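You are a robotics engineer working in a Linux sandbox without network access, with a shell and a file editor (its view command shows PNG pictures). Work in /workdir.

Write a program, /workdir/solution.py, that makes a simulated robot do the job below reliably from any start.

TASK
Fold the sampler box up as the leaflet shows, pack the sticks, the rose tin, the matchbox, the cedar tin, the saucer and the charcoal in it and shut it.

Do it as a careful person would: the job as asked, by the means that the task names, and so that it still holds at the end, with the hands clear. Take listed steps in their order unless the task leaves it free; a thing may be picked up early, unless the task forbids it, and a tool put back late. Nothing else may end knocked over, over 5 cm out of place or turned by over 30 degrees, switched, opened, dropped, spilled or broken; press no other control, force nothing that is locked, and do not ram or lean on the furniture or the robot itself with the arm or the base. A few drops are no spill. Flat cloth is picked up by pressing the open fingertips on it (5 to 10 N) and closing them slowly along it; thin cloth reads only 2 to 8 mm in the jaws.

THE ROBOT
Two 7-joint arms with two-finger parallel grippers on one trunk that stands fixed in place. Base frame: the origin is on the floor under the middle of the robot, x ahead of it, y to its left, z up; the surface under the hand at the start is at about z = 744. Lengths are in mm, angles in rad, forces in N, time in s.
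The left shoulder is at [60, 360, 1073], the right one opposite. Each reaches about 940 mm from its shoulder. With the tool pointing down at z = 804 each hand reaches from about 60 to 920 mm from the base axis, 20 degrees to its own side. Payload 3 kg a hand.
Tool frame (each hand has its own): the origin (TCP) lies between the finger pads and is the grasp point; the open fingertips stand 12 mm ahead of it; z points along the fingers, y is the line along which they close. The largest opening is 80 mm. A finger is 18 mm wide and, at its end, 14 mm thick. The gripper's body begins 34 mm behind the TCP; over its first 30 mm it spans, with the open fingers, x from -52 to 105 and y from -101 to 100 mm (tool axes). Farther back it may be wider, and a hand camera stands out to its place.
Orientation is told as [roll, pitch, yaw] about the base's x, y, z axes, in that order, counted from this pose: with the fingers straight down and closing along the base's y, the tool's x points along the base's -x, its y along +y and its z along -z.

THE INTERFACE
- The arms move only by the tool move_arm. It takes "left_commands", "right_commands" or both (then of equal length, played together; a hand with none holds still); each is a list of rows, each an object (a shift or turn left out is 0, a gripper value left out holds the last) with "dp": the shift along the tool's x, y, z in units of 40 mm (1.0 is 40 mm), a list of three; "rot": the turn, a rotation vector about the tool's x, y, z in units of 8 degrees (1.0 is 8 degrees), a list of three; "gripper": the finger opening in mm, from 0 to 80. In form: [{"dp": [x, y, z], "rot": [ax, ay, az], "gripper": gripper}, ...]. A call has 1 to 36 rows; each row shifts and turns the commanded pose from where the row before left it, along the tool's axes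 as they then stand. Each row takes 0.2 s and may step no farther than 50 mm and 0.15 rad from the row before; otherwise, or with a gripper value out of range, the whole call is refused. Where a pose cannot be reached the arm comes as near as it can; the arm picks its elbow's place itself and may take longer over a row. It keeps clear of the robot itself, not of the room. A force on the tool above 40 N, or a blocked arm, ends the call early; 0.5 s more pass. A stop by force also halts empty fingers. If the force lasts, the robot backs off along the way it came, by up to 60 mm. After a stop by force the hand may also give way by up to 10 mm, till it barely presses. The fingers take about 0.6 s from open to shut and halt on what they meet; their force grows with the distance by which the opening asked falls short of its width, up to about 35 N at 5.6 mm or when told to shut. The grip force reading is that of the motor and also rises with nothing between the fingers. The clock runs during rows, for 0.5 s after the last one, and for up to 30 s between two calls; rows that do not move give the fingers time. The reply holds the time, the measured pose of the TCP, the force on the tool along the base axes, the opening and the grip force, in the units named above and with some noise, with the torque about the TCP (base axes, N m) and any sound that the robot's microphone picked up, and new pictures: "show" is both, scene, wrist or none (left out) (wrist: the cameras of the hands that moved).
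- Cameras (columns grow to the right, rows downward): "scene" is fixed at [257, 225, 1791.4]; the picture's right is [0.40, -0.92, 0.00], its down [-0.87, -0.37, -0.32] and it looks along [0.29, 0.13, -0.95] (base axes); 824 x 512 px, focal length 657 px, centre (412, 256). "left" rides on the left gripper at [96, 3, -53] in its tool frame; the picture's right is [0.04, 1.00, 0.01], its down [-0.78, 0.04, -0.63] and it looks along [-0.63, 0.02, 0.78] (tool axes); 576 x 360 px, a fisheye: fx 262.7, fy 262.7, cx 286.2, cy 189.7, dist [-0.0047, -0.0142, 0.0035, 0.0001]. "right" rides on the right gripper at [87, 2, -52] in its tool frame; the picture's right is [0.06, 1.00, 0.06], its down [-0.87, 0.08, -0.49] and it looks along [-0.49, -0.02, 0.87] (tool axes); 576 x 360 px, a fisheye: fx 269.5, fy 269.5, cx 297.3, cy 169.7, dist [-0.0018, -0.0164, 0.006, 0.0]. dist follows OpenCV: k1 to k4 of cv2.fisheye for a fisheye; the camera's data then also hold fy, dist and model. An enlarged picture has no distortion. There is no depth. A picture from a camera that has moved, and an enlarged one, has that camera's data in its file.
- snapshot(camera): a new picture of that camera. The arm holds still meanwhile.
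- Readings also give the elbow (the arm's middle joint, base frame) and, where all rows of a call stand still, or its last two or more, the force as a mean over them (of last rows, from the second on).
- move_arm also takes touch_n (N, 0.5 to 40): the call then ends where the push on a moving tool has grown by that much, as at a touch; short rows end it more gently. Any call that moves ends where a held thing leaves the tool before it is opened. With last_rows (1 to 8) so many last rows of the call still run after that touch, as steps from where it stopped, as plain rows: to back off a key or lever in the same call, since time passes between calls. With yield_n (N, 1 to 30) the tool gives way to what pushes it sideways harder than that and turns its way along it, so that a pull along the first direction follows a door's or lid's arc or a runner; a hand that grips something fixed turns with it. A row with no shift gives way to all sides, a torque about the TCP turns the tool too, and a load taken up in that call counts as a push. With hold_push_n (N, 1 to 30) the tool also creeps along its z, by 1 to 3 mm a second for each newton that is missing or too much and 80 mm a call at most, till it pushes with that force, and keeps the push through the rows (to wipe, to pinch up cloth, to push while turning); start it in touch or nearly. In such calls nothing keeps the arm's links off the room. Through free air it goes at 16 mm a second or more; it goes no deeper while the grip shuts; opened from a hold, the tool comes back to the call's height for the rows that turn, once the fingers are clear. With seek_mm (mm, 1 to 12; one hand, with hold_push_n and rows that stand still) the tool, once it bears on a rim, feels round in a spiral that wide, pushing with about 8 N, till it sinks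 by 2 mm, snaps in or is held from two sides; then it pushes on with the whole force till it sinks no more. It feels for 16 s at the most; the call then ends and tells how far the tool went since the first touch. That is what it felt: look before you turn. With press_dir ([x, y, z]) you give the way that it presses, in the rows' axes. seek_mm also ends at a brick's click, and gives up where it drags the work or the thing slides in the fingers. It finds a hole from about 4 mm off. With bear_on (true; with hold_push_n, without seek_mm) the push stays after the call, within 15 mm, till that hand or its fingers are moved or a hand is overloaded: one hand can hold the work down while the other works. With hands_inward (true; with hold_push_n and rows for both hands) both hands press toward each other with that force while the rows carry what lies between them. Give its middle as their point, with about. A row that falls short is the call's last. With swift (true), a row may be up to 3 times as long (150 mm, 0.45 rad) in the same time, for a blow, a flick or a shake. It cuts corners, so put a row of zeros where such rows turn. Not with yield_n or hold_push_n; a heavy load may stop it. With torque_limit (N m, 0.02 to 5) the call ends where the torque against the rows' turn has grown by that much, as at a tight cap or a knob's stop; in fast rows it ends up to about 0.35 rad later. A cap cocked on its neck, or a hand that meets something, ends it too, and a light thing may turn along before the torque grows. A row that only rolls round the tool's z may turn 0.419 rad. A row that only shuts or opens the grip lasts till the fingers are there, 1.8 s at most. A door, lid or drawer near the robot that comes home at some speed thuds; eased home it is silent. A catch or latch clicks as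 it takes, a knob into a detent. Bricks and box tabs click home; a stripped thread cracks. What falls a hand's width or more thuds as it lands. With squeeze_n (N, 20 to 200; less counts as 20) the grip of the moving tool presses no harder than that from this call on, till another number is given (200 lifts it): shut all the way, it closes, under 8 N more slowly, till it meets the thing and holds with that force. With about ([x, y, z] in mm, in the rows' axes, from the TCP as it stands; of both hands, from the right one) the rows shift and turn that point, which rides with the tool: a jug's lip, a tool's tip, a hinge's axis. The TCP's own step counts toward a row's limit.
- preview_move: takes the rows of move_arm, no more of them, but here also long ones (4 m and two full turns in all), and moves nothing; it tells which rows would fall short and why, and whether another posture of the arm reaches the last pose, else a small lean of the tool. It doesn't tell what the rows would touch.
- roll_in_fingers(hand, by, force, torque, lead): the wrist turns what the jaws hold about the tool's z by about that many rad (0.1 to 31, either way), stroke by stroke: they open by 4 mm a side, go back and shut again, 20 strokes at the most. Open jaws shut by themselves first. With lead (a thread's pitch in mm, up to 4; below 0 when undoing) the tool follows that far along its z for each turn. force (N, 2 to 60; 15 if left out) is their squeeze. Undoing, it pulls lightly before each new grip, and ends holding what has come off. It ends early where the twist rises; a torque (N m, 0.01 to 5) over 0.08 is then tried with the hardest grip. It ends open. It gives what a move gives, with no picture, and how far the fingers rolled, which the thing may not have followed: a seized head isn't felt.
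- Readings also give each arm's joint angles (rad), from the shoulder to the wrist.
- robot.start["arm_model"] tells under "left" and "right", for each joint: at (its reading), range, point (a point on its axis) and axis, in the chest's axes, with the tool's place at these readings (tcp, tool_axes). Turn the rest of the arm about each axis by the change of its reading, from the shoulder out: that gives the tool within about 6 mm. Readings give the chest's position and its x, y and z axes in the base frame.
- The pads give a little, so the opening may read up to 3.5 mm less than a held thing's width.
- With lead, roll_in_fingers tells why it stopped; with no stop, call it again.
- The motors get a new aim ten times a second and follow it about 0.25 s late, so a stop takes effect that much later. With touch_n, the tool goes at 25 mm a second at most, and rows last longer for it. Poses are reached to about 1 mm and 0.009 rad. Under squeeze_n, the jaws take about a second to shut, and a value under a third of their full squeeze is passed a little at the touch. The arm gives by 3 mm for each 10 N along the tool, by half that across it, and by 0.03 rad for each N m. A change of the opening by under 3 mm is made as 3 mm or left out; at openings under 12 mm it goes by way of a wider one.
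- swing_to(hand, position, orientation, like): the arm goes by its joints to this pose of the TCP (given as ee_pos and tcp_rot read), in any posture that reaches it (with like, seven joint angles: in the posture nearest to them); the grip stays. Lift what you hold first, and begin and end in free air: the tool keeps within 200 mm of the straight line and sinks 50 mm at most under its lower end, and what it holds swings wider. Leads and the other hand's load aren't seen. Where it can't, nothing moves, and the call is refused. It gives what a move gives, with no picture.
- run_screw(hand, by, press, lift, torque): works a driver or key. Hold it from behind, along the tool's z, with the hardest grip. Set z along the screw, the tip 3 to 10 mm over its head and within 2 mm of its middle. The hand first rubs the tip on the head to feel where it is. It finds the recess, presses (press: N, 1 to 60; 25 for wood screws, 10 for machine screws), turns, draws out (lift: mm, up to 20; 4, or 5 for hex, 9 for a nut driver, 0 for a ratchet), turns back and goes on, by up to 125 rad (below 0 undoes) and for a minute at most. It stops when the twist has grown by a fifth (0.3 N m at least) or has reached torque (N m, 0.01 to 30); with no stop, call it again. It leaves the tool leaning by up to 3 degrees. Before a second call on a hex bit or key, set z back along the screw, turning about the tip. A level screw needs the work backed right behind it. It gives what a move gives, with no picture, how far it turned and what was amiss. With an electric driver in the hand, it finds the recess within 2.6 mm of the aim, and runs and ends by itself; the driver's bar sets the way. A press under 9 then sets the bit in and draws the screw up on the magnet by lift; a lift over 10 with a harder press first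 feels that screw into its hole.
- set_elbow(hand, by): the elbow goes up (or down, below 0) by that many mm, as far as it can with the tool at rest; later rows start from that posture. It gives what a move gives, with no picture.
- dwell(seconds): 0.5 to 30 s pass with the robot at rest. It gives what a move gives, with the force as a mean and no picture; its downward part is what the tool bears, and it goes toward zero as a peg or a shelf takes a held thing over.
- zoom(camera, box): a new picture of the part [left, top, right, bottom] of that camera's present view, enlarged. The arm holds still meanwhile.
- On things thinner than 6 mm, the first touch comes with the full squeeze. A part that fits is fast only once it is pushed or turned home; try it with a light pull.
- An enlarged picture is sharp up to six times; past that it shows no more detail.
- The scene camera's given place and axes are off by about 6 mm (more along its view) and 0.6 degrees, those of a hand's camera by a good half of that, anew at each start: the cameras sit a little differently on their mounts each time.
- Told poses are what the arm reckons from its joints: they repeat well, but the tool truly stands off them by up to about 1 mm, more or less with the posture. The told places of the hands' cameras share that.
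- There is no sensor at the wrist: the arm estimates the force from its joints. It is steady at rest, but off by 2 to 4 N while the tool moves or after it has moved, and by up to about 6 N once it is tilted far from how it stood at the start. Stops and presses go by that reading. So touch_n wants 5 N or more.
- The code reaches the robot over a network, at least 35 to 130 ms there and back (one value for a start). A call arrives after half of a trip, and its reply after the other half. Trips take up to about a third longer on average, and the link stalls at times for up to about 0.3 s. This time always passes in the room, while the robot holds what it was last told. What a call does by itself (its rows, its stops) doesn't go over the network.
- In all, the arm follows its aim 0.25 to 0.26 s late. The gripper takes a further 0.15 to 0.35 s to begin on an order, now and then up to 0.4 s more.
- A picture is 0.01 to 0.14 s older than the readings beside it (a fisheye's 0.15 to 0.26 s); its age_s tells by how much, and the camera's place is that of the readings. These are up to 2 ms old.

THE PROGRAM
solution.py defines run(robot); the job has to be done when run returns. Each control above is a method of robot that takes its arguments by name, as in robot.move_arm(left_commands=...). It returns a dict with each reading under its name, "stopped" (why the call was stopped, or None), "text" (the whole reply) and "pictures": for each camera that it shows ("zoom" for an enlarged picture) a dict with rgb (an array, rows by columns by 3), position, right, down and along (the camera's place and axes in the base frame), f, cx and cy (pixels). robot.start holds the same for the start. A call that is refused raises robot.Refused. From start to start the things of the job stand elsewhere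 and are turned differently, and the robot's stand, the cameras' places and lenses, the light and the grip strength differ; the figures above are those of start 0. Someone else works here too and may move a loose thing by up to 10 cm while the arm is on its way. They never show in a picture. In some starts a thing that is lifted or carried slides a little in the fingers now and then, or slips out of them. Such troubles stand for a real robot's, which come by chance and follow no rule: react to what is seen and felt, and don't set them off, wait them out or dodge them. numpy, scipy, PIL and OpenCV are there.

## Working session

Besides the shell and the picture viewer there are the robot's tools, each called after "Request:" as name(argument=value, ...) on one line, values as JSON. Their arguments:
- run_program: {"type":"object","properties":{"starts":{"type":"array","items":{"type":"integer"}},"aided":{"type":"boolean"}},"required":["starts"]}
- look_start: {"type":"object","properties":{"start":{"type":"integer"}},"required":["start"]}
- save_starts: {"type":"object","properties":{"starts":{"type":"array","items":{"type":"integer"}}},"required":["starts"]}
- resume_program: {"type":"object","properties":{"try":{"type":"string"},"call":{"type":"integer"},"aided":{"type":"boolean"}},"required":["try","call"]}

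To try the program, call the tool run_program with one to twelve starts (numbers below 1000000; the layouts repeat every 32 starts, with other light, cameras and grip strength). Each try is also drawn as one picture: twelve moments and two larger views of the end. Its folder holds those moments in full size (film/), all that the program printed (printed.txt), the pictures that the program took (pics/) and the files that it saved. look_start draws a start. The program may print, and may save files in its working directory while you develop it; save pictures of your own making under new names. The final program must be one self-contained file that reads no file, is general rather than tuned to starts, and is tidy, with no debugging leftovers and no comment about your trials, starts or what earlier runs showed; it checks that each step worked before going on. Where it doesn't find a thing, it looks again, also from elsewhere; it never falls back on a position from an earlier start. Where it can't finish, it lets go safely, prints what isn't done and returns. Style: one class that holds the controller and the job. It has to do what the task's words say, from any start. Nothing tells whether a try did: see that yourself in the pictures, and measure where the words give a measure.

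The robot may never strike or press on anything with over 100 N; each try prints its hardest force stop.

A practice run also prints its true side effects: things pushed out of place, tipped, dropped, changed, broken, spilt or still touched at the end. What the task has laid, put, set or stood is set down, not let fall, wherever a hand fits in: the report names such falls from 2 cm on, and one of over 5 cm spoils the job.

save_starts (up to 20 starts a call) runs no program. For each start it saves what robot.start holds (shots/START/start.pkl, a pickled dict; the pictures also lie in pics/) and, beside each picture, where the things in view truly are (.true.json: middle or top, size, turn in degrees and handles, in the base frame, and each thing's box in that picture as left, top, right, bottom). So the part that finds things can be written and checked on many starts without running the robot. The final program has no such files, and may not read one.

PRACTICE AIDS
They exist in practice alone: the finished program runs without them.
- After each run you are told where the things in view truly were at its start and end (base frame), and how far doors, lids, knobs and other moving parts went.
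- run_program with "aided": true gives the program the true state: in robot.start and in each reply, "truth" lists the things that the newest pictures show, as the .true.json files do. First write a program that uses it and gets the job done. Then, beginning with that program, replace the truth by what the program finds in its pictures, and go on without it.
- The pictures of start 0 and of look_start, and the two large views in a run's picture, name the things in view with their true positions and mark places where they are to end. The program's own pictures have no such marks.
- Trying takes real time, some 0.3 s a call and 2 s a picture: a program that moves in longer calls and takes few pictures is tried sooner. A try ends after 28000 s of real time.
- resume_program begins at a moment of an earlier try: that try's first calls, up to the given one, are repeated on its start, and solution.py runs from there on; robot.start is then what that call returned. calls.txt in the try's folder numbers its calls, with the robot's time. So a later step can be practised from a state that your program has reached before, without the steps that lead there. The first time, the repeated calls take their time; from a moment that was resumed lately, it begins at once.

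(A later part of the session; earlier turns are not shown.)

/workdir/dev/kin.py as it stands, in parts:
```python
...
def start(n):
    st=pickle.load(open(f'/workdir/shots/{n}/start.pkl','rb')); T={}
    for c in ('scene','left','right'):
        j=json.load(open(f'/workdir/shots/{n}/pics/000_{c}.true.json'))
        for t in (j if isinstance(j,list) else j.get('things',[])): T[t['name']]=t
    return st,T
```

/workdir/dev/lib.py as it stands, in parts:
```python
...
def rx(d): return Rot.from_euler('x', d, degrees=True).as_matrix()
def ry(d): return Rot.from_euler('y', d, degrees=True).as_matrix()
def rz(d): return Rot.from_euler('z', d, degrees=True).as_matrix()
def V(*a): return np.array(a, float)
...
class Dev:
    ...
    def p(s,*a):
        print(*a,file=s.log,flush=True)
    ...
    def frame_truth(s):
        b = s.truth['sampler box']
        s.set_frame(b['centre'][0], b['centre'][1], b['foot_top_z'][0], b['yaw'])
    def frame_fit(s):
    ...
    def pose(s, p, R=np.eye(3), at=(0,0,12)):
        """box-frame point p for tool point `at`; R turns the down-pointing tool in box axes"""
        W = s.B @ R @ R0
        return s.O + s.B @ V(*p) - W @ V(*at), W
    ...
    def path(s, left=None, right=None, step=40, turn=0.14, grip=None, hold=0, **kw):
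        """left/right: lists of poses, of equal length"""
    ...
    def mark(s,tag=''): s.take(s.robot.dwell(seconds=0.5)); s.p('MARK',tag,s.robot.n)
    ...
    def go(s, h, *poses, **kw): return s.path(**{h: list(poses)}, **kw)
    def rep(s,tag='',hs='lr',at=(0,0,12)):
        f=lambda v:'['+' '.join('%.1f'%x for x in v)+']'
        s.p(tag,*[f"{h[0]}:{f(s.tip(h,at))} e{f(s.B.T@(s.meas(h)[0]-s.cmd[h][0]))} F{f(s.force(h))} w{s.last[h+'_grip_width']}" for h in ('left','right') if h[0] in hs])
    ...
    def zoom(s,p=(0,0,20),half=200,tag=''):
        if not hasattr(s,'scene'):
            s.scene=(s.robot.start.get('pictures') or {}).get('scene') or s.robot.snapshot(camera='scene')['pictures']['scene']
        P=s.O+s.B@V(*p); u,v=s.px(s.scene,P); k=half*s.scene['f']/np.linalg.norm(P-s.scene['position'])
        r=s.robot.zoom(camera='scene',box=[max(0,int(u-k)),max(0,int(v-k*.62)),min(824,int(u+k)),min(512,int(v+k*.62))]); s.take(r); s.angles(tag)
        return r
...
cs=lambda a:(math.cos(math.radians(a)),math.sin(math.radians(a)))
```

Request:
resume_program(try="022_start19", call=15, aided=true)

```text
start 19: the program ran to its end; ended at 44 s after 20 calls; force stops 0; side effects: sampler right side is still touched; sampler left side is still touched; picture: runs/026_start19/film.png
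truly, at the start (base frame, mm): sampler box middle [532.0, -71.0, 739.0], turned -15.0 degrees; sticks middle [502.0, -563.0, 748.0], turned -30.0 degrees; sampler box inside top [532.0, -69.0, 741.0], turned -15.0 degrees; rose tin middle [621.0, -540.0, 749.0], turned 9.0 degrees; matchbox middle [433.0, -312.0, 746.0], turned 71.0 degrees; cedar tin middle [674.0, -407.0, 749.0], turned 176.0 degrees; saucer middle [564.0, -416.0, 746.0], turned -179.0 degrees; charcoal middle [598.0, -337.0, 748.0], turned -97.0 degrees; sampler box left side middle [424.0, -41.0, 739.0], turned to 0.0 degrees (shut 90.0, open 0.0); sampler box left back ear middle [454.0, 65.0, 739.0], turned to 0.0 degrees (shut 90.0, open 0.0); sampler box back wall middle [561.0, 37.0, 739.0], turned to -0.0 degrees (shut 90.0, open 0.0); sampler box left front ear middle [395.0, -150.0, 739.0], turned to -0.0 degrees (shut 90.0, open 0.0); sampler box front wall middle [502.0, -178.0, 739.0], turned to -0.0 degrees (shut 90.0, open 0.0); sampler box right side middle [639.0, -100.0, 739.0], turned to 0.0 degrees (shut 90.0, open 0.0); sampler box right back ear middle [668.0, 7.0, 739.0], turned to 0.0 degrees (shut 90.0, open 0.0); sampler box wall top middle [495.0, -205.0, 739.0], turned to -0.0 degrees (shut 90.0, open 0.0)
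truly, at the end (base frame, mm): sampler box middle [502.0, -62.0, 739.0], turned -13.0 degrees; sticks middle [502.0, -563.0, 748.0], turned -30.0 degrees; sampler box inside top [503.0, -60.0, 741.0], turned -13.0 degrees; rose tin middle [621.0, -540.0, 749.0], turned 9.0 degrees; matchbox middle [433.0, -312.0, 746.0], turned 71.0 degrees; cedar tin middle [674.0, -407.0, 749.0], turned 176.0 degrees; saucer middle [564.0, -416.0, 746.0], turned -179.0 degrees; charcoal middle [598.0, -337.0, 748.0], turned -97.0 degrees; sampler box left side middle [417.0, -42.0, 764.0], turned to 88.6 degrees (shut 90.0, open 0.0); sampler box right side middle [597.0, -85.0, 761.0], turned to 63.0 degrees (shut 90.0, open 0.0); sampler box right back ear middle [623.0, 23.0, 761.0], turned to 0.3 degrees (shut 90.0, open 0.0); sampler box left front ear middle [391.0, -151.0, 764.0], turned to 0.0 degrees (shut 90.0, open 0.0); sampler box back wall middle [528.0, 46.0, 739.0], turned to 0.0 degrees (shut 90.0, open 0.0); sampler box left back ear middle [443.0, 66.0, 764.0], turned to -0.1 degrees (shut 90.0, open 0.0); sampler box front wall middle [476.0, -170.0, 740.0], turned to 0.9 degrees (shut 90.0, open 0.0); sampler box wall top middle [470.0, -197.0, 740.0], turned to 1.0 degrees (shut 90.0, open 0.0)
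truly, parts that move: sampler box left side turns from 90 (shut) to 0 (open) degrees: 0 at the start, 0 to 105.2 on the way, 88.6 at the end; sampler box left back ear turns from 90 (shut) to 0 (open) degrees: 0 at the start, -0.1 to 0 on the way, -0.1 at the end; sampler box back wall turns from 90 (shut) to 0 (open) degrees: -0 at the start, -2.2 to 2.1 on the way, 0 at the end; sampler box left front ear turns from 90 (shut) to 0 (open) degrees: -0 at the start, -0 to -0 on the way, 0 at the end; sampler box front wall turns from 90 (shut) to 0 (open) degrees: -0 at the start, -0 to 2.1 on the way, 0.9 at the end; sampler box right side turns from 90 (shut) to 0 (open) degrees: 0 at the start, 0 to 63 on the way, 63 at the end; sampler box right back ear turns from 90 (shut) to 0 (open) degrees: 0 at the start, 0 to 0.3 on the way, 0.3 at the end; sampler box wall top turns from 90 (shut) to 0 (open) degrees: -0 at the start, -0 to 1 on the way, 1 at the end
```

```bash
cd /workdir && W=560 dev/show 3
```

```text
runs/026_start19
lifted r:[-96.5 -22.8 45.6] e[0.5 0.3 -0.6] F[2.4 1.4 -2.4] w2.2
   q r [-1.534, -0.522, 2.538, 2.594, 0.784, -0.089, -0.998]
   >>  FW=2 LID=-1 LS=66 WT=1 box[ 1.2 -1.6 14. ] yaw-14.0 tilt5
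MARK ready 23
   >>  BW=-2 FW=2 LS=66 RFE=3 box[ 1.2 -1.6 14. ] yaw-14.0 tilt5
touch l:[130.5 50.8 6.4] e[3.4 0.7 1.1] F[7.8 1.4 -2.1] w79.9 r:[-137.1 -21.6 31.8] e[-2.7 0.4 0.1] F[-3.2 -0.2 -1.5] w2.2
   >>  BW=-2 FW=1 LS=67 WT=1 box[-3.2 -0.6 14. ] yaw-14.0 tilt5
lowered l:[127.4 52.0 6.4] e[4.2 1.9 1.0] F[10.6 2.2 -1.1] w79.9 r:[-132.1 -19.9 30.2] e[-3.1 0.2 3.9] F[-10.4 -1.6 14.3] w2.2
   >>  BW=1 FW=1 LS=90 RS=1 WT=1 box[-5.4 -0.2  6. ] yaw-14.0 tilt3
up l:[122.9 54.5 18.8] e[8.4 4.2 4.0] F[21.2 3.5 -1.6] w79.9 r:[-133.8 -20.1 30.7] e[-4.7 0.2 4.0] F[-13.5 -1.9 9.8] w2.5
   >>  BW=2 FW=1 LS=94 RS=1 WT=1 box[-8.8  1.  10. ] yaw-13.0 tilt6
up l:[119.4 55.5 28.8] e[10.7 5.0 5.7] F[23.4 3.2 0.4] w79.9 r:[-135.3 -20.3 30.9] e[-6.2 0.2 4.0] F[-16.8 -3.2 10.4] w2.5
   >>  BW=2 FW=2 LS=98 RS=2 WT=1 box[-11.    1.5  14. ] yaw-13.0 tilt8
up l:[99.2 52.1 37.9] e[6.6 1.8 6.9] F[9.8 3.6 10.6] w79.9 r:[-134.2 -20.2 30.5] e[-5.1 0.0 3.8] F[-11.8 -1.6 7.9] w2.5
   >>  FW=1 LS=89 RS=63 WT=1 box[-8.6  0.1  1. ] yaw-13.0 tilt0
MARK far up 35
```

```bash
cd /workdir && cat > dev/e10.py <<'EOF'
def main(d,robot):
    Y=-20
    def W(a,pitch=0,dz=0,r=40):
        c=V(0,-191,0); return d.pose(c+rx(pitch)@(V(-86.5-r*cs(a)[0],Y,1.5+r*cs(a)[1])-c)+V(0,0,dz),rx(pitch)@ry(a-90)@rz(90),(0,0,0))
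    at=(0,40,12); YL=50
    P=lambda x,z,l:d.pose((x,YL,z),ry(l)@rz(-90),at)
    d.go('left',P(140,3,15),P(127,3,15),step=4); d.rep('touch',at=at); d.zoom((60,0,10),220)
    d.path(left=[P(125.5,2.5,8)],right=[W(74,2.5,2)],step=8); d.rep('half',at=at); d.zoom((60,0,10),220)
    d.path(left=[P(123,2,2)],right=[W(80)],step=8); d.rep('lowered',at=at); d.zoom((60,0,10),220)
    for pts in (((121,8,2),(117,14,2)),((110,22,4),(102,26,6)),((92,28,8),(86,28,10))):
        d.go('left',*[P(*p) for p in pts],step=6); d.rep('up',at=at); d.zoom((60,0,10),220)
    d.mark('far up')
EOF
dev/mk dev/e10.py 026_start19 23
```

```text
(no output)
```

Request:
resume_program(try="026_start19", call=23, aided=true)

```text
start 19: the program ran to its end; ended at 46 s after 14 calls; force stops 0; side effects: sampler right side is still touched; sampler left side is still touched; picture: runs/027_start19/film.png
truly, at the start (base frame, mm): sampler box middle [532.0, -71.0, 739.0], turned -15.0 degrees; sticks middle [502.0, -563.0, 748.0], turned -30.0 degrees; sampler box inside top [532.0, -69.0, 741.0], turned -15.0 degrees; rose tin middle [621.0, -540.0, 749.0], turned 9.0 degrees; matchbox middle [433.0, -312.0, 746.0], turned 71.0 degrees; cedar tin middle [674.0, -407.0, 749.0], turned 176.0 degrees; saucer middle [564.0, -416.0, 746.0], turned -179.0 degrees; charcoal middle [598.0, -337.0, 748.0], turned -97.0 degrees; sampler box left side middle [424.0, -41.0, 739.0], turned to 0.0 degrees (shut 90.0, open 0.0); sampler box left back ear middle [454.0, 65.0, 739.0], turned to 0.0 degrees (shut 90.0, open 0.0); sampler box back wall middle [561.0, 37.0, 739.0], turned to -0.0 degrees (shut 90.0, open 0.0); sampler box left front ear middle [395.0, -150.0, 739.0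], turned to -0.0 degrees (shut 90.0, open 0.0); sampler box front wall middle [502.0, -178.0, 739.0], turned to -0.0 degrees (shut 90.0, open 0.0); sampler box right side middle [639.0, -100.0, 739.0], turned to 0.0 degrees (shut 90.0, open 0.0); sampler box right back ear middle [668.0, 7.0, 739.0], turned to 0.0 degrees (shut 90.0, open 0.0); sampler box wall top middle [495.0, -205.0, 739.0], turned to -0.0 degrees (shut 90.0, open 0.0)
truly, at the end (base frame, mm): sampler box middle [507.0, -62.0, 739.0], turned -13.0 degrees; sticks middle [502.0, -563.0, 748.0], turned -30.0 degrees; sampler box inside top [507.0, -60.0, 741.0], turned -13.0 degrees; rose tin middle [621.0, -540.0, 749.0], turned 9.0 degrees; matchbox middle [433.0, -312.0, 746.0], turned 71.0 degrees; cedar tin middle [674.0, -407.0, 749.0], turned 176.0 degrees; saucer middle [564.0, -416.0, 746.0], turned -179.0 degrees; charcoal middle [598.0, -337.0, 748.0], turned -97.0 degrees; sampler box left side middle [419.0, -41.0, 764.0], turned to 81.6 degrees (shut 90.0, open 0.0); sampler box right side middle [595.0, -83.0, 764.0], turned to 80.9 degrees (shut 90.0, open 0.0); sampler box right back ear middle [620.0, 25.0, 763.0], turned to 0.3 degrees (shut 90.0, open 0.0); sampler box back wall middle [532.0, 46.0, 739.0], turned to 0.0 degrees (shut 90.0, open 0.0); sampler box left front ear middle [393.0, -151.0, 763.0], turned to 0.0 degrees (shut 90.0, open 0.0); sampler box left back ear middle [444.0, 66.0, 763.0], turned to 0.0 degrees (shut 90.0, open 0.0); sampler box front wall middle [481.0, -170.0, 740.0], turned to 0.9 degrees (shut 90.0, open 0.0); sampler box wall top middle [475.0, -198.0, 740.0], turned to 1.0 degrees (shut 90.0, open 0.0)
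truly, parts that move: sampler box left side turns from 90 (shut) to 0 (open) degrees: 0 at the start, 0 to 105.2 on the way, 81.6 at the end; sampler box left back ear turns from 90 (shut) to 0 (open) degrees: 0 at the start, 0 to 0 on the way, 0 at the end; sampler box back wall turns from 90 (shut) to 0 (open) degrees: -0 at the start, -2.2 to 1.7 on the way, 0 at the end; sampler box left front ear turns from 90 (shut) to 0 (open) degrees: -0 at the start, -0 to -0 on the way, 0 at the end; sampler box front wall turns from 90 (shut) to 0 (open) degrees: -0 at the start, -0 to 2.1 on the way, 0.9 at the end; sampler box right side turns from 90 (shut) to 0 (open) degrees: 0 at the start, 0 to 80.9 on the way, 80.9 at the end; sampler box right back ear turns from 90 (shut) to 0 (open) degrees: 0 at the start, 0 to 0.3 on the way, 0.3 at the end; sampler box wall top turns from 90 (shut) to 0 (open) degrees: -0 at the start, -0 to 1 on the way, 1 at the end
```

```bash
cd /workdir && W=560 dev/show 3
```

```text
runs/027_start19
touch l:[130.4 50.8 3.6] e[3.2 0.8 0.3] F[7.7 1.4 -1.0] w79.9 r:[-136.2 -22.0 31.6] e[-1.8 0.1 -0.1] F[-3.7 0.3 -0.7] w2.2
   >>  BW=-2 FW=2 LS=67 WT=1 box[-2.  -1.3 14. ] yaw-14.0 tilt5
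half l:[129.2 52.2 3.1] e[3.6 2.0 0.2] F[8.6 1.6 -1.5] w79.9 r:[-135.8 -21.1 27.6] e[-2.8 0.2 0.1] F[-8.5 -0.2 -0.4] w2.2
   >>  BW=-2 FW=1 LS=77 WT=1 box[-4.2 -0.9  8. ] yaw-13.0 tilt2
lowered l:[128.1 52.7 3.7] e[5.1 2.4 1.5] F[14.6 1.4 -0.9] w79.9 r:[-134.6 -20.3 26.7] e[-3.5 -0.1 3.8] F[-12.2 -2.0 10.3] w2.2
   >>  BW=0 FW=1 LS=84 RS=7 WT=1 box[-5.4 -0.2  3. ] yaw-13.0 tilt1
up l:[125.0 54.0 17.3] e[7.8 3.5 2.7] F[19.6 4.7 -0.7] w79.9 r:[-135.8 -20.4 26.9] e[-4.6 -0.1 3.9] F[-16.0 -2.7 15.8] w2.5
   >>  BW=2 FW=1 LS=88 RS=7 WT=1 box[-7.8  1.3  8. ] yaw-13.0 tilt5
up l:[104.9 50.2 28.2] e[2.7 0.0 1.9] F[7.5 -0.0 1.2] w79.9 r:[-135.3 -19.9 27.0] e[-4.2 0.4 4.1] F[-14.8 -2.0 14.7] w2.5
   >>  FW=1 LS=83 RS=58 WT=1 box[-6.6  0.6  1. ] yaw-13.0 tilt0
up l:[87.8 50.1 28.8] e[1.7 0.1 0.5] F[6.0 -0.3 -0.2] w79.9 r:[-133.7 -19.5 26.4] e[-2.7 0.8 3.7] F[-8.8 0.0 12.8] w2.2
   >>  FW=1 LS=82 RS=81 WT=1 box[-3.7  1.3  1. ] yaw-13.0 tilt0
MARK far up 37
```

```bash
cd /workdir && cat > dev/e11.py <<'EOF'
def main(d,robot):
    d.zoom((0,0,10),220); d.frame_fit()
    WR=lambda a,r=40,Y=-20:d.pose((-86.5-r*cs(a)[0],Y,1.5+r*cs(a)[1]),ry(a-90)@rz(90),(0,0,0))
    WL=lambda a,r=40,dx=0,dz=0:d.pose((dx+86.5+r*cs(a)[0],55,dz+1.5+r*cs(a)[1]),ry(90-a)@rx(-12)@rz(-90),(0,0,0))
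    d.go('left',WL(72),step=8); d.zoom((0,0,10),220,'let go'); d.frame_fit()
    d.go('left',WL(72),grip=0,hold=3); d.rep('pinch'); 
    d.go('right',WR(70)); d.go('right',WR(70),grip=30,hold=2); d.go('right',WR(70,90),d.pose((-135,-128,80),rx(15)@rz(90)))
    d.zoom((0,0,10),220); d.frame_fit()
    d.go('left',*[WL(a) for a in (80,90,98,106,98,90)],WL(90,dx=20),WL(90,dx=20,dz=-4),step=10); d.rep('held','l')
    d.zoom((0,0,10),220); d.frame_fit(); d.mark('held')
    R=rx(15)@rz(90)
    for sg,x0 in ((-1,135),(1,112)):
        P=lambda x,y,z=22:d.pose((sg*x,y,z),R)
        d.go('right',P(x0,-124,80),P(x0,-124),grip=0)
        d.go('right',P(75,-120),P(55,-105),step=10); d.rep('mid','r'); d.zoom((0,-80,30),150)
        d.go('right',P(45,-92),P(45,-82),step=10); d.rep('in','r'); d.zoom((0,-80,30),150)
        d.go('right',P(45,-135),P(45,-135,80),step=20); d.zoom((0,-80,30),150,'free')
    d.mark('ears')
EOF
dev/mk dev/e11.py 027_start19 37
```

```text
(no output)
```

Request:
resume_program(try="027_start19", call=37, aided=true)

```text
start 19: the program ran to its end; ended at 74 s after 27 calls; force stops 0; side effects: sampler right side is still touched; picture: runs/028_start19/film.png
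truly, at the start (base frame, mm): sampler box middle [532.0, -71.0, 739.0], turned -15.0 degrees; sticks middle [502.0, -563.0, 748.0], turned -30.0 degrees; sampler box inside top [532.0, -69.0, 741.0], turned -15.0 degrees; rose tin middle [621.0, -540.0, 749.0], turned 9.0 degrees; matchbox middle [433.0, -312.0, 746.0], turned 71.0 degrees; cedar tin middle [674.0, -407.0, 749.0], turned 176.0 degrees; saucer middle [564.0, -416.0, 746.0], turned -179.0 degrees; charcoal middle [598.0, -337.0, 748.0], turned -97.0 degrees; sampler box left side middle [424.0, -41.0, 739.0], turned to 0.0 degrees (shut 90.0, open 0.0); sampler box left back ear middle [454.0, 65.0, 739.0], turned to 0.0 degrees (shut 90.0, open 0.0); sampler box back wall middle [561.0, 37.0, 739.0], turned to -0.0 degrees (shut 90.0, open 0.0); sampler box left front ear middle [395.0, -150.0, 739.0], turned to -0.0 degrees (shut 90.0, open 0.0); sampler box front wall middle [502.0, -178.0, 739.0], turned to -0.0 degrees (shut 90.0, open 0.0); sampler box right side middle [639.0, -100.0, 739.0], turned to 0.0 degrees (shut 90.0, open 0.0); sampler box right back ear middle [668.0, 7.0, 739.0], turned to 0.0 degrees (shut 90.0, open 0.0); sampler box wall top middle [495.0, -205.0, 739.0], turned to -0.0 degrees (shut 90.0, open 0.0)
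truly, at the end (base frame, mm): sampler box middle [529.0, -70.0, 739.0], turned -14.0 degrees; sampler box inside top [530.0, -68.0, 741.0], turned -14.0 degrees; matchbox middle [433.0, -312.0, 746.0], turned 71.0 degrees; charcoal middle [598.0, -337.0, 748.0], turned -97.0 degrees; sampler box right side middle [613.0, -91.0, 764.0], turned to 89.7 degrees (shut 90.0, open 0.0); sampler box right back ear middle [640.0, 17.0, 764.0], turned to 0.3 degrees (shut 90.0, open 0.0); sampler box right front ear middle [566.0, -182.0, 764.0], turned to 54.2 degrees (shut 90.0, open 0.0); sampler box wall top middle [495.0, -204.0, 740.0], turned to 1.0 degrees (shut 90.0, open 0.0); sampler box inner wall middle [488.0, -231.0, 741.0], turned to 0.7 degrees (shut 90.0, open 0.0); sampler box front wall middle [502.0, -177.0, 739.0], turned to 0.6 degrees (shut 90.0, open 0.0); sampler box back wall middle [557.0, 38.0, 739.0], turned to 0.0 degrees (shut 90.0, open 0.0); sampler box left front ear middle [424.0, -146.0, 773.0], turned to 54.1 degrees (shut 90.0, open 0.0); sampler box right lid wing middle [682.0, 119.0, 739.0], turned to 0.0 degrees (shut 90.0, open 0.0); box leaflet middle [806.0, -93.0, 870.0], turned -95.0 degrees; sampler box lid middle [583.0, 141.0, 739.0], turned to -0.0 degrees (shut 90.0, open 0.0); sampler box left side middle [431.0, -44.0, 759.0], turned to 52.2 degrees (shut 90.0, open 0.0)
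truly, parts that move: sampler box left side turns from 90 (shut) to 0 (open) degrees: 0 at the start, 0 to 88.2 on the way, 52.2 at the end; sampler box left back ear turns from 90 (shut) to 0 (open) degrees: 0 at the start, 0 to 0 on the way, 0 at the end; sampler box back wall turns from 90 (shut) to 0 (open) degrees: -0 at the start, -2.2 to 1.7 on the way, 0 at the end; sampler box left front ear turns from 90 (shut) to 0 (open) degrees: -0 at the start, -0 to 110 on the way, 54.1 at the end; sampler box front wall turns from 90 (shut) to 0 (open) degrees: -0 at the start, -0 to 2.1 on the way, 0.6 at the end; sampler box right side turns from 90 (shut) to 0 (open) degrees: 0 at the start, 0 to 89.8 on the way, 89.7 at the end; sampler box right back ear turns from 90 (shut) to 0 (open) degrees: 0 at the start, 0 to 0.3 on the way, 0.3 at the end; sampler box wall top turns from 90 (shut) to 0 (open) degrees: -0 at the start, -0 to 1 on the way, 1 at the end
```

```bash
cd /workdir && W=480 P=8 dev/show 4
```

```text
runs/028_start19
   >>  FW=1 IW=1 LS=82 RFE=1 RS=81 WT=1 box[-3.7  1.3  1. ] yaw-13.0 tilt0
   >> let go FW=1 IW=1 LS=80 RFE=1 RS=41 WT=1 box[ 3.5 -1.2  1. ] yaw-14.0 tilt0
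pinch l:[95.6 52.2 29.2] e[0.4 -0.3 0.9] F[2.7 -1.5 -0.1] w2.9 r:[-91.2 -19.1 32.3] e[0.1 0.5 3.2] F[-2.0 0.6 6.0] w2.2
   >>  FW=1 IW=1 LS=52 RFE=1 RS=71 WT=1 box[-0.9 -1.1  1. ] yaw-14.0 tilt0
held l:[106.0 51.4 31.3] e[-0.4 -1.2 5.5] F[-5.6 1.6 11.7] w2.9
   >>  FW=1 IW=1 LS=52 RFE=1 RS=89 WT=1 box[18.6 -0.7  1. ] yaw-14.0 tilt0
MARK held 49
mid r:[-54.5 -105.0 22.2] e[0.5 -0.0 0.2] F[0.8 1.7 0.9] w0.0
   >>  FW=1 IW=1 LFE=76 LS=60 RFE=1 RS=90 WT=1 box[3.4 0.7 1. ] yaw-14.0 tilt0
in r:[-45.0 -81.8 22.5] e[-0.0 0.2 0.5] F[0.9 -1.4 -1.3] w0.0
   >>  FW=1 IW=1 LFE=110 LS=54 RFE=1 RS=90 WT=1 box[3.4 0.7 1. ] yaw-14.0 tilt0
   >> free FW=1 IW=1 LFE=54 LS=52 RFE=1 RS=90 WT=1 box[3.4 0.7 1. ] yaw-14.0 tilt0
mid r:[54.9 -104.8 21.8] e[-0.1 0.2 -0.2] F[4.4 1.9 -0.6] w0.0
   >>  FW=1 IW=1 LFE=54 LS=52 RFE=76 RS=90 WT=1 box[2.2 1.4 1. ] yaw-14.0 tilt0
in r:[44.7 -81.6 21.7] e[-0.3 0.4 -0.3] F[2.2 -1.1 1.6] w0.0
   >>  FW=1 IW=1 LFE=54 LS=52 RFE=110 RS=90 WT=1 box[2.2 1.4 1. ] yaw-14.0 tilt0
   >> free FW=1 IW=1 LFE=54 LS=52 RFE=54 RS=90 WT=1 box[2.2 1.4 1. ] yaw-14.0 tilt0
MARK ears 64
```

View /workdir/out/a.png

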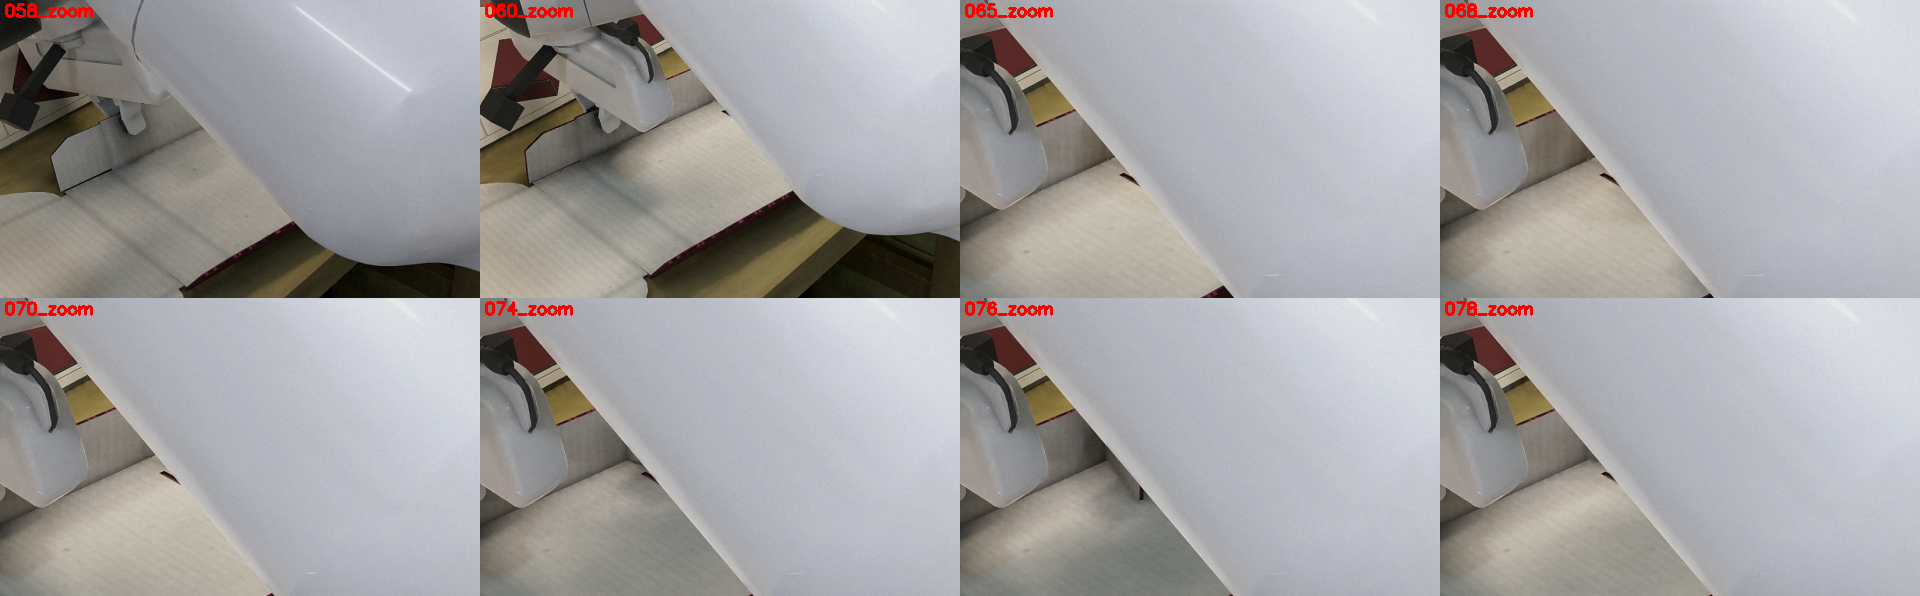

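```bash
cd /workdir && cat > dev/e12.py <<'EOF'
def main(d,robot):
    d.zoom((0,0,10),220); d.frame_fit()
    R=rx(20)@rz(90)
    P=lambda x,y,z=22:d.pose((x,y,z),R)
    for x,y in ((52,-68),(58,-60),(64,-58)):
        d.go('right',P(45,-135),P(45,-82),P(x,y),step=15); d.rep('in','r'); d.zoom((0,-30,30),200)
        d.go('right',P(45,-82),P(45,-135),step=15); d.zoom((0,-30,30),200,'free')
EOF
dev/mk dev/e12.py 028_start19 64
```

```text
(no output)
```

Request:
resume_program(try="028_start19", call=64, aided=true)

```text
start 19: the program ran to its end; ended at 87 s after 14 calls; force stops 0; side effects: sampler right side is still touched; picture: runs/029_start19/film.png
truly, at the start (base frame, mm): sampler box middle [532.0, -71.0, 739.0], turned -15.0 degrees; sticks middle [502.0, -563.0, 748.0], turned -30.0 degrees; sampler box inside top [532.0, -69.0, 741.0], turned -15.0 degrees; rose tin middle [621.0, -540.0, 749.0], turned 9.0 degrees; matchbox middle [433.0, -312.0, 746.0], turned 71.0 degrees; cedar tin middle [674.0, -407.0, 749.0], turned 176.0 degrees; saucer middle [564.0, -416.0, 746.0], turned -179.0 degrees; charcoal middle [598.0, -337.0, 748.0], turned -97.0 degrees; sampler box left side middle [424.0, -41.0, 739.0], turned to 0.0 degrees (shut 90.0, open 0.0); sampler box left back ear middle [454.0, 65.0, 739.0], turned to 0.0 degrees (shut 90.0, open 0.0); sampler box back wall middle [561.0, 37.0, 739.0], turned to -0.0 degrees (shut 90.0, open 0.0); sampler box left front ear middle [395.0, -150.0, 739.0], turned to -0.0 degrees (shut 90.0, open 0.0); sampler box front wall middle [502.0, -178.0, 739.0], turned to -0.0 degrees (shut 90.0, open 0.0); sampler box right side middle [639.0, -100.0, 739.0], turned to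 0.0 degrees (shut 90.0, open 0.0); sampler box right back ear middle [668.0, 7.0, 739.0], turned to 0.0 degrees (shut 90.0, open 0.0); sampler box wall top middle [495.0, -205.0, 739.0], turned to -0.0 degrees (shut 90.0, open 0.0)
truly, at the end (base frame, mm): sampler box middle [530.0, -70.0, 739.0], turned -14.0 degrees; sampler box inside top [530.0, -68.0, 741.0], turned -14.0 degrees; matchbox middle [433.0, -312.0, 746.0], turned 71.0 degrees; saucer middle [564.0, -416.0, 746.0], turned -179.0 degrees; charcoal middle [598.0, -337.0, 748.0], turned -97.0 degrees; sampler box wall top middle [496.0, -205.0, 740.0], turned to 1.0 degrees (shut 90.0, open 0.0); sampler box right front ear middle [565.0, -166.0, 764.0], turned to 86.9 degrees (shut 90.0, open 0.0); sampler box right side middle [614.0, -91.0, 764.0], turned to 89.8 degrees (shut 90.0, open 0.0); sampler box right back ear middle [640.0, 16.0, 764.0], turned to 0.3 degrees (shut 90.0, open 0.0); sampler box inner wall middle [489.0, -231.0, 741.0], turned to 0.7 degrees (shut 90.0, open 0.0); sampler box front wall middle [502.0, -178.0, 739.0], turned to 0.6 degrees (shut 90.0, open 0.0); sampler box back wall middle [557.0, 38.0, 739.0], turned to 0.0 degrees (shut 90.0, open 0.0); sampler box left front ear middle [425.0, -147.0, 773.0], turned to 54.1 degrees (shut 90.0, open 0.0); sampler box right lid wing middle [681.0, 119.0, 739.0], turned to 0.0 degrees (shut 90.0, open 0.0); box leaflet middle [806.0, -93.0, 870.0], turned -95.0 degrees; sampler box lid middle [582.0, 141.0, 739.0], turned to -0.0 degrees (shut 90.0, open 0.0)
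truly, parts that move: sampler box left side turns from 90 (shut) to 0 (open) degrees: 0 at the start, 0 to 81.6 on the way, 52.2 at the end; sampler box left back ear turns from 90 (shut) to 0 (open) degrees: 0 at the start, 0 to 0 on the way, 0 at the end; sampler box back wall turns from 90 (shut) to 0 (open) degrees: -0 at the start, -0 to -0 on the way, 0 at the end; sampler box left front ear turns from 90 (shut) to 0 (open) degrees: -0 at the start, -0 to 110 on the way, 54.1 at the end; sampler box front wall turns from 90 (shut) to 0 (open) degrees: -0 at the start, -0 to 0.9 on the way, 0.6 at the end; sampler box right side turns from 90 (shut) to 0 (open) degrees: 0 at the start, 0 to 89.8 on the way, 89.8 at the end; sampler box right back ear turns from 90 (shut) to 0 (open) degrees: 0 at the start, 0 to 0.3 on the way, 0.3 at the end; sampler box wall top turns from 90 (shut) to 0 (open) degrees: -0 at the start, -0 to 1 on the way, 1 at the end
```

```bash
cd /workdir && W=480 P=8 dev/show 4
```

```text
runs/029_start19
   >>  FW=1 IW=1 LFE=54 RFE=54 RS=90 WT=1 box[2.4 0.4 1. ] yaw-14.0 tilt0
in r:[51.5 -68.0 22.4] e[-0.5 -0.0 0.4] F[0.9 -0.5 -0.5] w0.0
   >>  FW=1 IW=1 LFE=54 LS=52 RFE=140 RS=90 WT=1 box[-0.2 -0.5  1. ] yaw-14.0 tilt0
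   >> free FW=1 IW=1 LFE=54 RFE=71 RS=90 WT=1 box[-0.2 -0.5  1. ] yaw-14.0 tilt0
in r:[57.3 -59.3 22.1] e[-0.7 0.7 0.1] F[2.2 -0.2 0.4] w0.0
   >>  FW=1 IW=1 LFE=54 LS=52 RFE=158 RS=90 WT=1 box[-0.2 -0.5  1. ] yaw-14.0 tilt0
   >> free FW=1 IW=1 LFE=54 RFE=80 RS=90 WT=1 box[-0.2 -0.5  1. ] yaw-14.0 tilt0
in r:[62.8 -57.5 22.9] e[-1.1 0.5 0.9] F[1.2 1.0 1.0] w0.0
   >>  FW=1 IW=1 LFE=54 LS=52 RFE=169 RS=90 WT=1 box[ 0.8 -0.3  1. ] yaw-14.0 tilt0
   >> free FW=1 IW=1 LFE=54 RFE=87 RS=90 WT=1 box[ 0.8 -0.3  1. ] yaw-14.0 tilt0
```

```bash
cd /workdir
cd dev && python3 - <<'EOF'
from kin import *
for n in range(32):
    st,T=start(n); b=T.get('sampler box'); l=T.get('box leaflet')
    if not b: print(n,'no box', list(T)); continue
    O=V(*b['centre']); B=rz(b['yaw']); s=''
    if l:
        c=B.T@(V(*l['centre'])-O); a=l['yaw']+90-b['yaw']; u=rz(a)[:,0]; foot=lambda y:(c@u-96.5-u[1]*y)/u[0]
        s='leaf c(%.0f,%.0f) rel %.0f foot@-20 %.0f @50 %.0f'%(c[0],c[1],a,foot(-20),foot(50))
    it=[B.T@(V(*T[k]['centre'])-O) for k in ('sticks','rose tin','matchbox','cedar tin','saucer','charcoal') if k in T]
    cam=B.T@(st['pictures']['scene']['position']-O)
    m=max(it,key=lambda p:p[1])
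    print(n,O.astype(int),int(b['yaw']),s,'n',len(it),'item',m[:2].astype(int),'cam',cam.astype(int))
EOF
```

```text
0 [468 395 745] 27  n 6 item [  61 -232] cam [-265  -55 1046]
1 [647  -2 736] 7  n 6 item [ -50 -239] cam [-300  665  640]
2 [520 186 746] 21  n 6 item [-129 -243] cam [-124  731  627]
3 [411  17 733] -2 leaf c(279,-61) rel -6 foot@-20 187 @50 194 n 6 item [-106 -272] cam [-154  654  702]
4 [675 105 747] 28  n 6 item [-147 -212] cam [-108  647  723]
5 [628  -4 745] 7  n 6 item [  41 -235] cam [-489  652  471]
6 [524 -10 745] 2 leaf c(272,-105) rel -10 foot@-20 188 @50 201 n 6 item [ -74 -343] cam [-312  921  968]
7 [612 166 746] 9 leaf c(289,10) rel 0 foot@-20 193 @50 193 n 6 item [ -11 -249] cam [-569 1081  485]
8 [533   7 740] 16  n 6 item [ -31 -236] cam [-310  683  628]
9 [525 -27 747] 8  n 6 item [ -41 -253] cam [-80 672 752]
10 [425 -36 748] -13 leaf c(306,10) rel 3 foot@-20 211 @50 207 n 6 item [ 304 -285] cam [-348  552  759]
11 [621 -12 734] -3  n 6 item [ 172 -202] cam [-650  979 1283]
12 [597 -31 743] -24  n 6 item [ 148 -191] cam [-395  630  673]
13 [523  68 743] 6 leaf c(254,-10) rel -2 foot@-20 157 @50 160 n 6 item [ -94 -302] cam [-457  601  637]
14 [650  23 739] 9  n 6 item [ -60 -219] cam [-315  817 1021]
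15 [522   9 742] 12 leaf c(308,3) rel -8 foot@-20 208 @50 218 n 6 item [ -65 -232] cam [-274 1141  422]
16 [550  19 736] 18 leaf c(292,11) rel -8 foot@-20 190 @50 200 n 6 item [  60 -217] cam [-123  785  614]
17 [525 165 734] 2 leaf c(276,-37) rel 2 foot@-20 179 @50 176 n 6 item [  95 -248] cam [-265  544  826]
18 [435 102 748] 7  n 6 item [ 181 -237] cam [-304  667  612]
19 [532 -71 739] -15  n 6 item [ 132 -239] cam [-604  512  530]
20 [561  38 750] 13  n 6 item [-126 -213] cam [-293 1074  796]
21 [635 -20 747] -4  n 6 item [ -50 -284] cam [-170  690  643]
22 [486 349 745] 44  n 6 item [  15 -272] cam [-185  451  913]
23 [512 172 744] -3 leaf c(283,8) rel 10 foot@-20 190 @50 178 n 6 item [ 134 -222] cam [-370  575  725]
24 [533  57 742] 30 leaf c(248,-107) rel -25 foot@-20 182 @50 214 n 6 item [-167 -198] cam [ 20 658 752]
25 [427  85 744] -4  n 6 item [ -38 -286] cam [-268  542  787]
26 [436  41 749] 2  n 6 item [ -74 -247] cam [-304  649  658]
27 [548   6 750] -8 leaf c(275,-23) rel -1 foot@-20 178 @50 180 n 6 item [ -98 -224] cam [-282 -369 1010]
28 [526  90 740] 30  n 6 item [-143 -170] cam [-150  681  691]
29 [599 104 741] 1 leaf c(242,-138) rel -10 foot@-20 164 @50 177 n 6 item [  27 -264] cam [-640  834  873]
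30 [453  62 735] -5 leaf c(304,-28) rel -1 foot@-20 207 @50 208 n 6 item [ -12 -285] cam [-497  893  781]
31 [558  35 732] 5 leaf c(284,13) rel 1 foot@-20 188 @50 187 n 6 item [ 251 -249] cam [-406   16 1376]
```

```bash
cd /workdir && cat > dev/f.py <<'EOF'
def look(d,tag=''): d.zoom((0,0,10),240,tag); d.frame_fit()
def shove(d,to):
    aL=(9,0,12); P=lambda x,z:d.pose((x,40,z),ry(1.5),aL)
    d.go('left',P(120,120),grip=80); d.go('left',P(140,30),step=20); d.go('left',P(140,0.6),step=4,hold=1)
    d.go('left',P(135.5-to,0.6),step=6,hold=1); d.go('left',P(140-to,5),P(100-to,120)); look(d)
def WR(d,a,pitch=0,dz=0,r=40,Y=-20):
    c=V(0,-191,0); return d.pose(c+rx(pitch)@(V(-86.5-r*cs(a)[0],Y,1.5+r*cs(a)[1])-c)+V(0,0,dz),rx(pitch)@ry(a-90)@rz(90),(0,0,0))
def WL(d,a,r=40,dx=0,dz=0,pitch=0,Y=55):
    c=V(0,339,0); return d.pose(c+rx(pitch)@(V(86.5+r*cs(a)[0],Y,1.5+r*cs(a)[1])-c)+V(dx,0,dz),rx(pitch)@ry(90-a)@rx(-12)@rz(-90),(0,0,0))
def face(a,r): return 86.5+r*cs(a)[0]+1.5*cs(a)[1], 1.5+r*cs(a)[1]-1.5*cs(a)[0]
def near(d):
    RL=rx(-15)@rz(-90); Y=-20
    R=ry(-20)@rz(90); at=(0,25,12)
    P=lambda x,z:d.pose((x,Y,z),R,at)
    d.path(left=[d.pose((30,60,70),RL)],right=[P(-150,60)],grip={'left':80,'right':50})
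    d.path(left=[d.pose((30,60,12),RL)],right=[P(-142,10)])
    d.path(left=[d.pose((30,60,-4),RL)],right=[P(-142,-9)],step=1.5,hold=1)
    arc=lambda a:P(-86.5-49*cs(a)[0]+3.3+4,-9+49*cs(a)[1]-a/10)
    d.go('right',*[arc(a) for a in (0,8,16,24,32,40,50,60,70)],step=8); look(d,'near')
    d.go('right',WR(d,70),grip=0,step=8,hold=3); look(d)
    d.go('left',d.pose((30,60,30),RL),d.pose((90,70,80),rz(-90)))
def far(d):
    at=(0,40,12); YL=50
    P=lambda x,z,l:d.pose((x,YL,z),ry(l)@rz(-90),at)
    d.go('right',WR(d,66,6,4))
    d.go('left',P(143,70,16),P(143,16,16),step=15); d.go('left',P(143,3,16),P(128,3,16),step=4); d.rep('touch',at=at); d.zoom((60,0,10),220)
    d.path(left=[P(126,3,8),P(124,3,0),P(120,10,-5),P(114,16,-9)],right=[WR(d,72,3,2),WR(d,76),WR(d,76),WR(d,76)],step=8); d.rep('bent',at=at); d.zoom((60,0,10),220)
    d.path(left=[P(102,26,0),P(86,32,10)],right=[WR(d,73),WR(d,70)],step=8); d.rep('up',at=at); look(d)
    d.go('left',*[P(*face(a,34),15) for a in (105,120,135,150,160,168)],step=6,hold=1); d.rep('flat',at=at); d.zoom((60,0,10),220)
    d.go('left',*[P(*face(a,34),10) for a in (150,120,90)],P(120,34,5),step=15); look(d,'free')
def near2(d):
    d.go('left',WL(d,88)); d.go('left',WL(d,88),grip=0,hold=3); d.go('left',WL(d,88,dz=-2)); d.rep('pinch')
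    at=(0,15,12); P=lambda x,z,l:d.pose((-x,-30,z),ry(-l)@rz(90),at)
    d.go('right',WR(d,70),grip=30,hold=2); d.go('right',WR(d,70,80))
    at=(0,-54,12); P=lambda x,z,l:d.pose((-x,-30,z),ry(-l)@rz(90),at)
    d.go('right',P(135,65,0),P(135,25,0),grip=80)
    d.go('right',*[P(*face(a,36),0) for a in (70,90,105,120,135,150,160,168)],step=8,hold=1); d.rep('flat',at=at); d.zoom((0,0,10),220)
    d.go('right',*[P(*face(a,36),0) for a in (150,120,90)],P(110,40,0),P(110,70,0),step=15); look(d,'free')
def main(d,robot):
    d.frame_truth(); d.frame_fit()
    shove(d,35); near(d); d.mark('near'); far(d); d.mark('far'); near2(d); d.mark('sides')
EOF
dev/mk dev/f.py
```

```text
(no output)
```

Request:
run_program(starts=[19], aided=true)

```text
start 19: the program ran to its end; ended at 52 s after 34 calls; force stops 0; side effects: sampler right side is still touched; picture: runs/030_start19/film.png
truly, at the start (base frame, mm): sampler box middle [532.0, -71.0, 739.0], turned -15.0 degrees; sticks middle [502.0, -563.0, 748.0], turned -30.0 degrees; sampler box inside top [532.0, -69.0, 741.0], turned -15.0 degrees; rose tin middle [621.0, -540.0, 749.0], turned 9.0 degrees; matchbox middle [433.0, -312.0, 746.0], turned 71.0 degrees; cedar tin middle [674.0, -407.0, 749.0], turned 176.0 degrees; saucer middle [564.0, -416.0, 746.0], turned -179.0 degrees; charcoal middle [598.0, -337.0, 748.0], turned -97.0 degrees; sampler box left side middle [424.0, -41.0, 739.0], turned to 0.0 degrees (shut 90.0, open 0.0); sampler box left back ear middle [454.0, 65.0, 739.0], turned to 0.0 degrees (shut 90.0, open 0.0); sampler box back wall middle [561.0, 37.0, 739.0], turned to -0.0 degrees (shut 90.0, open 0.0); sampler box left front ear middle [395.0, -150.0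, 739.0], turned to -0.0 degrees (shut 90.0, open 0.0); sampler box front wall middle [502.0, -178.0, 739.0], turned to -0.0 degrees (shut 90.0, open 0.0); sampler box right side middle [639.0, -100.0, 739.0], turned to 0.0 degrees (shut 90.0, open 0.0); sampler box right back ear middle [668.0, 7.0, 739.0], turned to 0.0 degrees (shut 90.0, open 0.0); sampler box wall top middle [495.0, -205.0, 739.0], turned to -0.0 degrees (shut 90.0, open 0.0)
truly, at the end (base frame, mm): sampler box middle [507.0, -62.0, 739.0], turned -14.0 degrees; sticks middle [502.0, -563.0, 748.0], turned -30.0 degrees; sampler box inside top [507.0, -60.0, 741.0], turned -14.0 degrees; rose tin middle [621.0, -540.0, 749.0], turned 9.0 degrees; matchbox middle [433.0, -312.0, 746.0], turned 71.0 degrees; cedar tin middle [674.0, -407.0, 749.0], turned 176.0 degrees; saucer middle [564.0, -416.0, 746.0], turned -179.0 degrees; charcoal middle [598.0, -337.0, 748.0], turned -97.0 degrees; sampler box right side middle [592.0, -82.0, 764.0], turned to 87.5 degrees (shut 90.0, open 0.0); sampler box right back ear middle [618.0, 25.0, 764.0], turned to -0.4 degrees (shut 90.0, open 0.0); sampler box back wall middle [533.0, 46.0, 739.0], turned to 0.0 degrees (shut 90.0, open 0.0); sampler box left front ear middle [378.0, -146.0, 755.0], turned to 0.1 degrees (shut 90.0, open 0.0); sampler box right front ear middle [566.0, -192.0, 764.0], turned to -0.5 degrees (shut 90.0, open 0.0); sampler box right lid wing middle [657.0, 129.0, 740.0], turned to 0.9 degrees (shut 90.0, open 0.0); sampler box inner wall middle [467.0, -224.0, 740.0], turned to 1.3 degrees (shut 90.0, open 0.0); sampler box wall top middle [474.0, -197.0, 739.0], turned to 1.1 degrees (shut 90.0, open 0.0)
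truly, parts that move: sampler box left side turns from 90 (shut) to 0 (open) degrees: 0 at the start, 0 to 77.6 on the way, 50.3 at the end; sampler box left back ear turns from 90 (shut) to 0 (open) degrees: 0 at the start, 0 to 0 on the way, 0 at the end; sampler box back wall turns from 90 (shut) to 0 (open) degrees: -0 at the start, -2.4 to 0.1 on the way, 0 at the end; sampler box left front ear turns from 90 (shut) to 0 (open) degrees: -0 at the start, -0 to 0.2 on the way, 0.1 at the end; sampler box front wall turns from 90 (shut) to 0 (open) degrees: -0 at the start, -0 to 2.1 on the way, 0 at the end; sampler box right side turns from 90 (shut) to 0 (open) degrees: 0 at the start, 0 to 141.6 on the way, 87.5 at the end; sampler box right back ear turns from 90 (shut) to 0 (open) degrees: 0 at the start, -8.2 to 0.6 on the way, -0.4 at the end; sampler box wall top turns from 90 (shut) to 0 (open) degrees: -0 at the start, -0 to 1.3 on the way, 1.1 at the end
```

```bash
cd /workdir && W=480 P=8 dev/show 4
```

```text
runs/030_start19
   >>  box[-35.    0.6   1. ] yaw-15.0 tilt0
   >> near LS=64 RBE=1 box[5.  0.1 1. ] yaw-15.0 tilt0
   >>  LS=68 RBE=1 box[3.  1.1 1. ] yaw-14.0 tilt0
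MARK near 15
touch l:[130.1 50.0 3.9] e[2.0 -0.0 0.6] F[6.5 -0.5 0.0] w79.9 r:[-136.4 -22.6 32.2] e[-1.7 -0.4 -0.8] F[-1.3 1.7 -1.9] w2.2
   >>  BW=-2 FW=2 LS=64 RBE=1 RFE=3 box[-0.9 -1.1 17. ] yaw-13.0 tilt7
bent l:[120.0 52.1 20.9] e[5.9 1.7 4.3] F[12.5 2.8 1.3] w79.9 r:[-136.1 -20.5 23.4] e[-3.7 -0.0 3.9] F[-9.3 -3.5 11.1] w2.2
   >>  FW=1 LS=78 RBE=1 RS=42 WT=1 box[-4.6  1.1  1. ] yaw-13.0 tilt0
up l:[90.1 50.9 37.1] e[3.8 0.8 4.4] F[5.2 3.7 5.1] w79.9 r:[-137.9 -20.2 18.6] e[-3.9 0.2 4.0] F[-8.2 -3.2 11.3] w2.2
   >>  FW=1 LS=72 RBE=1 RS=79 WT=1 box[-4.6  1.1  1. ] yaw-13.0 tilt0
flat l:[61.4 49.3 23.5] e[7.0 -0.7 11.9] F[6.6 4.0 21.3] w79.9 r:[-132.5 -18.1 18.4] e[-2.9 1.0 3.9] F[-5.0 0.3 9.6] w2.2
   >>  LS=71 RBE=-8 RS=142 WT=1 box[1.  0.7 1. ] yaw-13.0 tilt0
   >> free LS=70 RS=74 WT=1 box[4.2 0.4 1. ] yaw-14.0 tilt0
MARK far 28
pinch l:[88.6 51.8 30.3] e[1.1 -0.7 2.5] F[-0.4 -0.7 3.0] w2.9 r:[-97.0 -18.8 31.0] e[-0.9 1.5 3.2] F[-0.8 -0.4 9.0] w2.2
   note: ['right hand out of reach, approached as far as the arm can: row 8 (row 8: joint 4 at its end (1 is at the shoulder); short by 7.0 mm and 0.035 rad)']
ABORT l:[88.3 51.6 30.4] e[0.9 -1.0 2.6] F[-2.9 -0.4 4.6] w2.9 r:[-96.6 -147.8 137.5] e[0.0 0.0 0.0] F[2.6 2.0 -1.5] w30.2
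   q l [0.003, 0.929, 0.642, 1.709, -0.48, 0.668, -0.991]
   q r [-0.468, -0.216, 0.812, 3.032, 2.384, 1.004, -2.997]
   >>  IW=1 RFE=-0 RS=88 RW=1 WT=1 box[ 0.9 -0.7  1. ] yaw-14.0 tilt0
```

```bash
cd /workdir && python3 - <<'EOF'
s=open('dev/f.py').read()
s=s.replace("WR(d,70,80)","WR(d,70,r=80)")
s=s.replace("def face(a,r): return 86.5+r*cs(a)[0]+1.5*cs(a)[1], 1.5+r*cs(a)[1]-1.5*cs(a)[0]","def face(a,r,o=0): return 86.5+r*cs(a)[0]+(1.5-o)*cs(a)[1], 1.5+r*cs(a)[1]-(1.5-o)*cs(a)[0]")
s=s.replace("""    d.go('left',*[P(*face(a,34),15) for a in (105,120,135,150,160,168)],step=6,hold=1); d.rep('flat',at=at); d.zoom((60,0,10),220)
""","""    for aa in ((105,120),(135,),(150,),(160,),(168,)):
        d.go('left',*[P(*face(a,42,a/25),15) for a in aa],step=4,hold=1); d.rep(aa[-1],'l',at=at); d.zoom((60,0,10),220)
""")
s=s.replace("[P(*face(a,36),0) for a in (70,90,105,120,135,150,160,168)],step=8","[P(*face(a,40,a/25),0) for a in (70,90,105,120,135,150,160,168)],step=5")
a=s.index('def main')
open('dev/f.py','w').write(s[:a])
open('dev/m.py','w').write("def main(d,robot):\n    far(d); d.mark('far'); near2(d); d.mark('sides')\n")
s=open('dev/mk').read().replace('cat dev/lib.py "$1"','cat dev/lib.py dev/f.py "$1"'); open('dev/mk','w').write(s)
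EOF
dev/mk dev/m.py 030_start19 15
```

```text
(no output)
```

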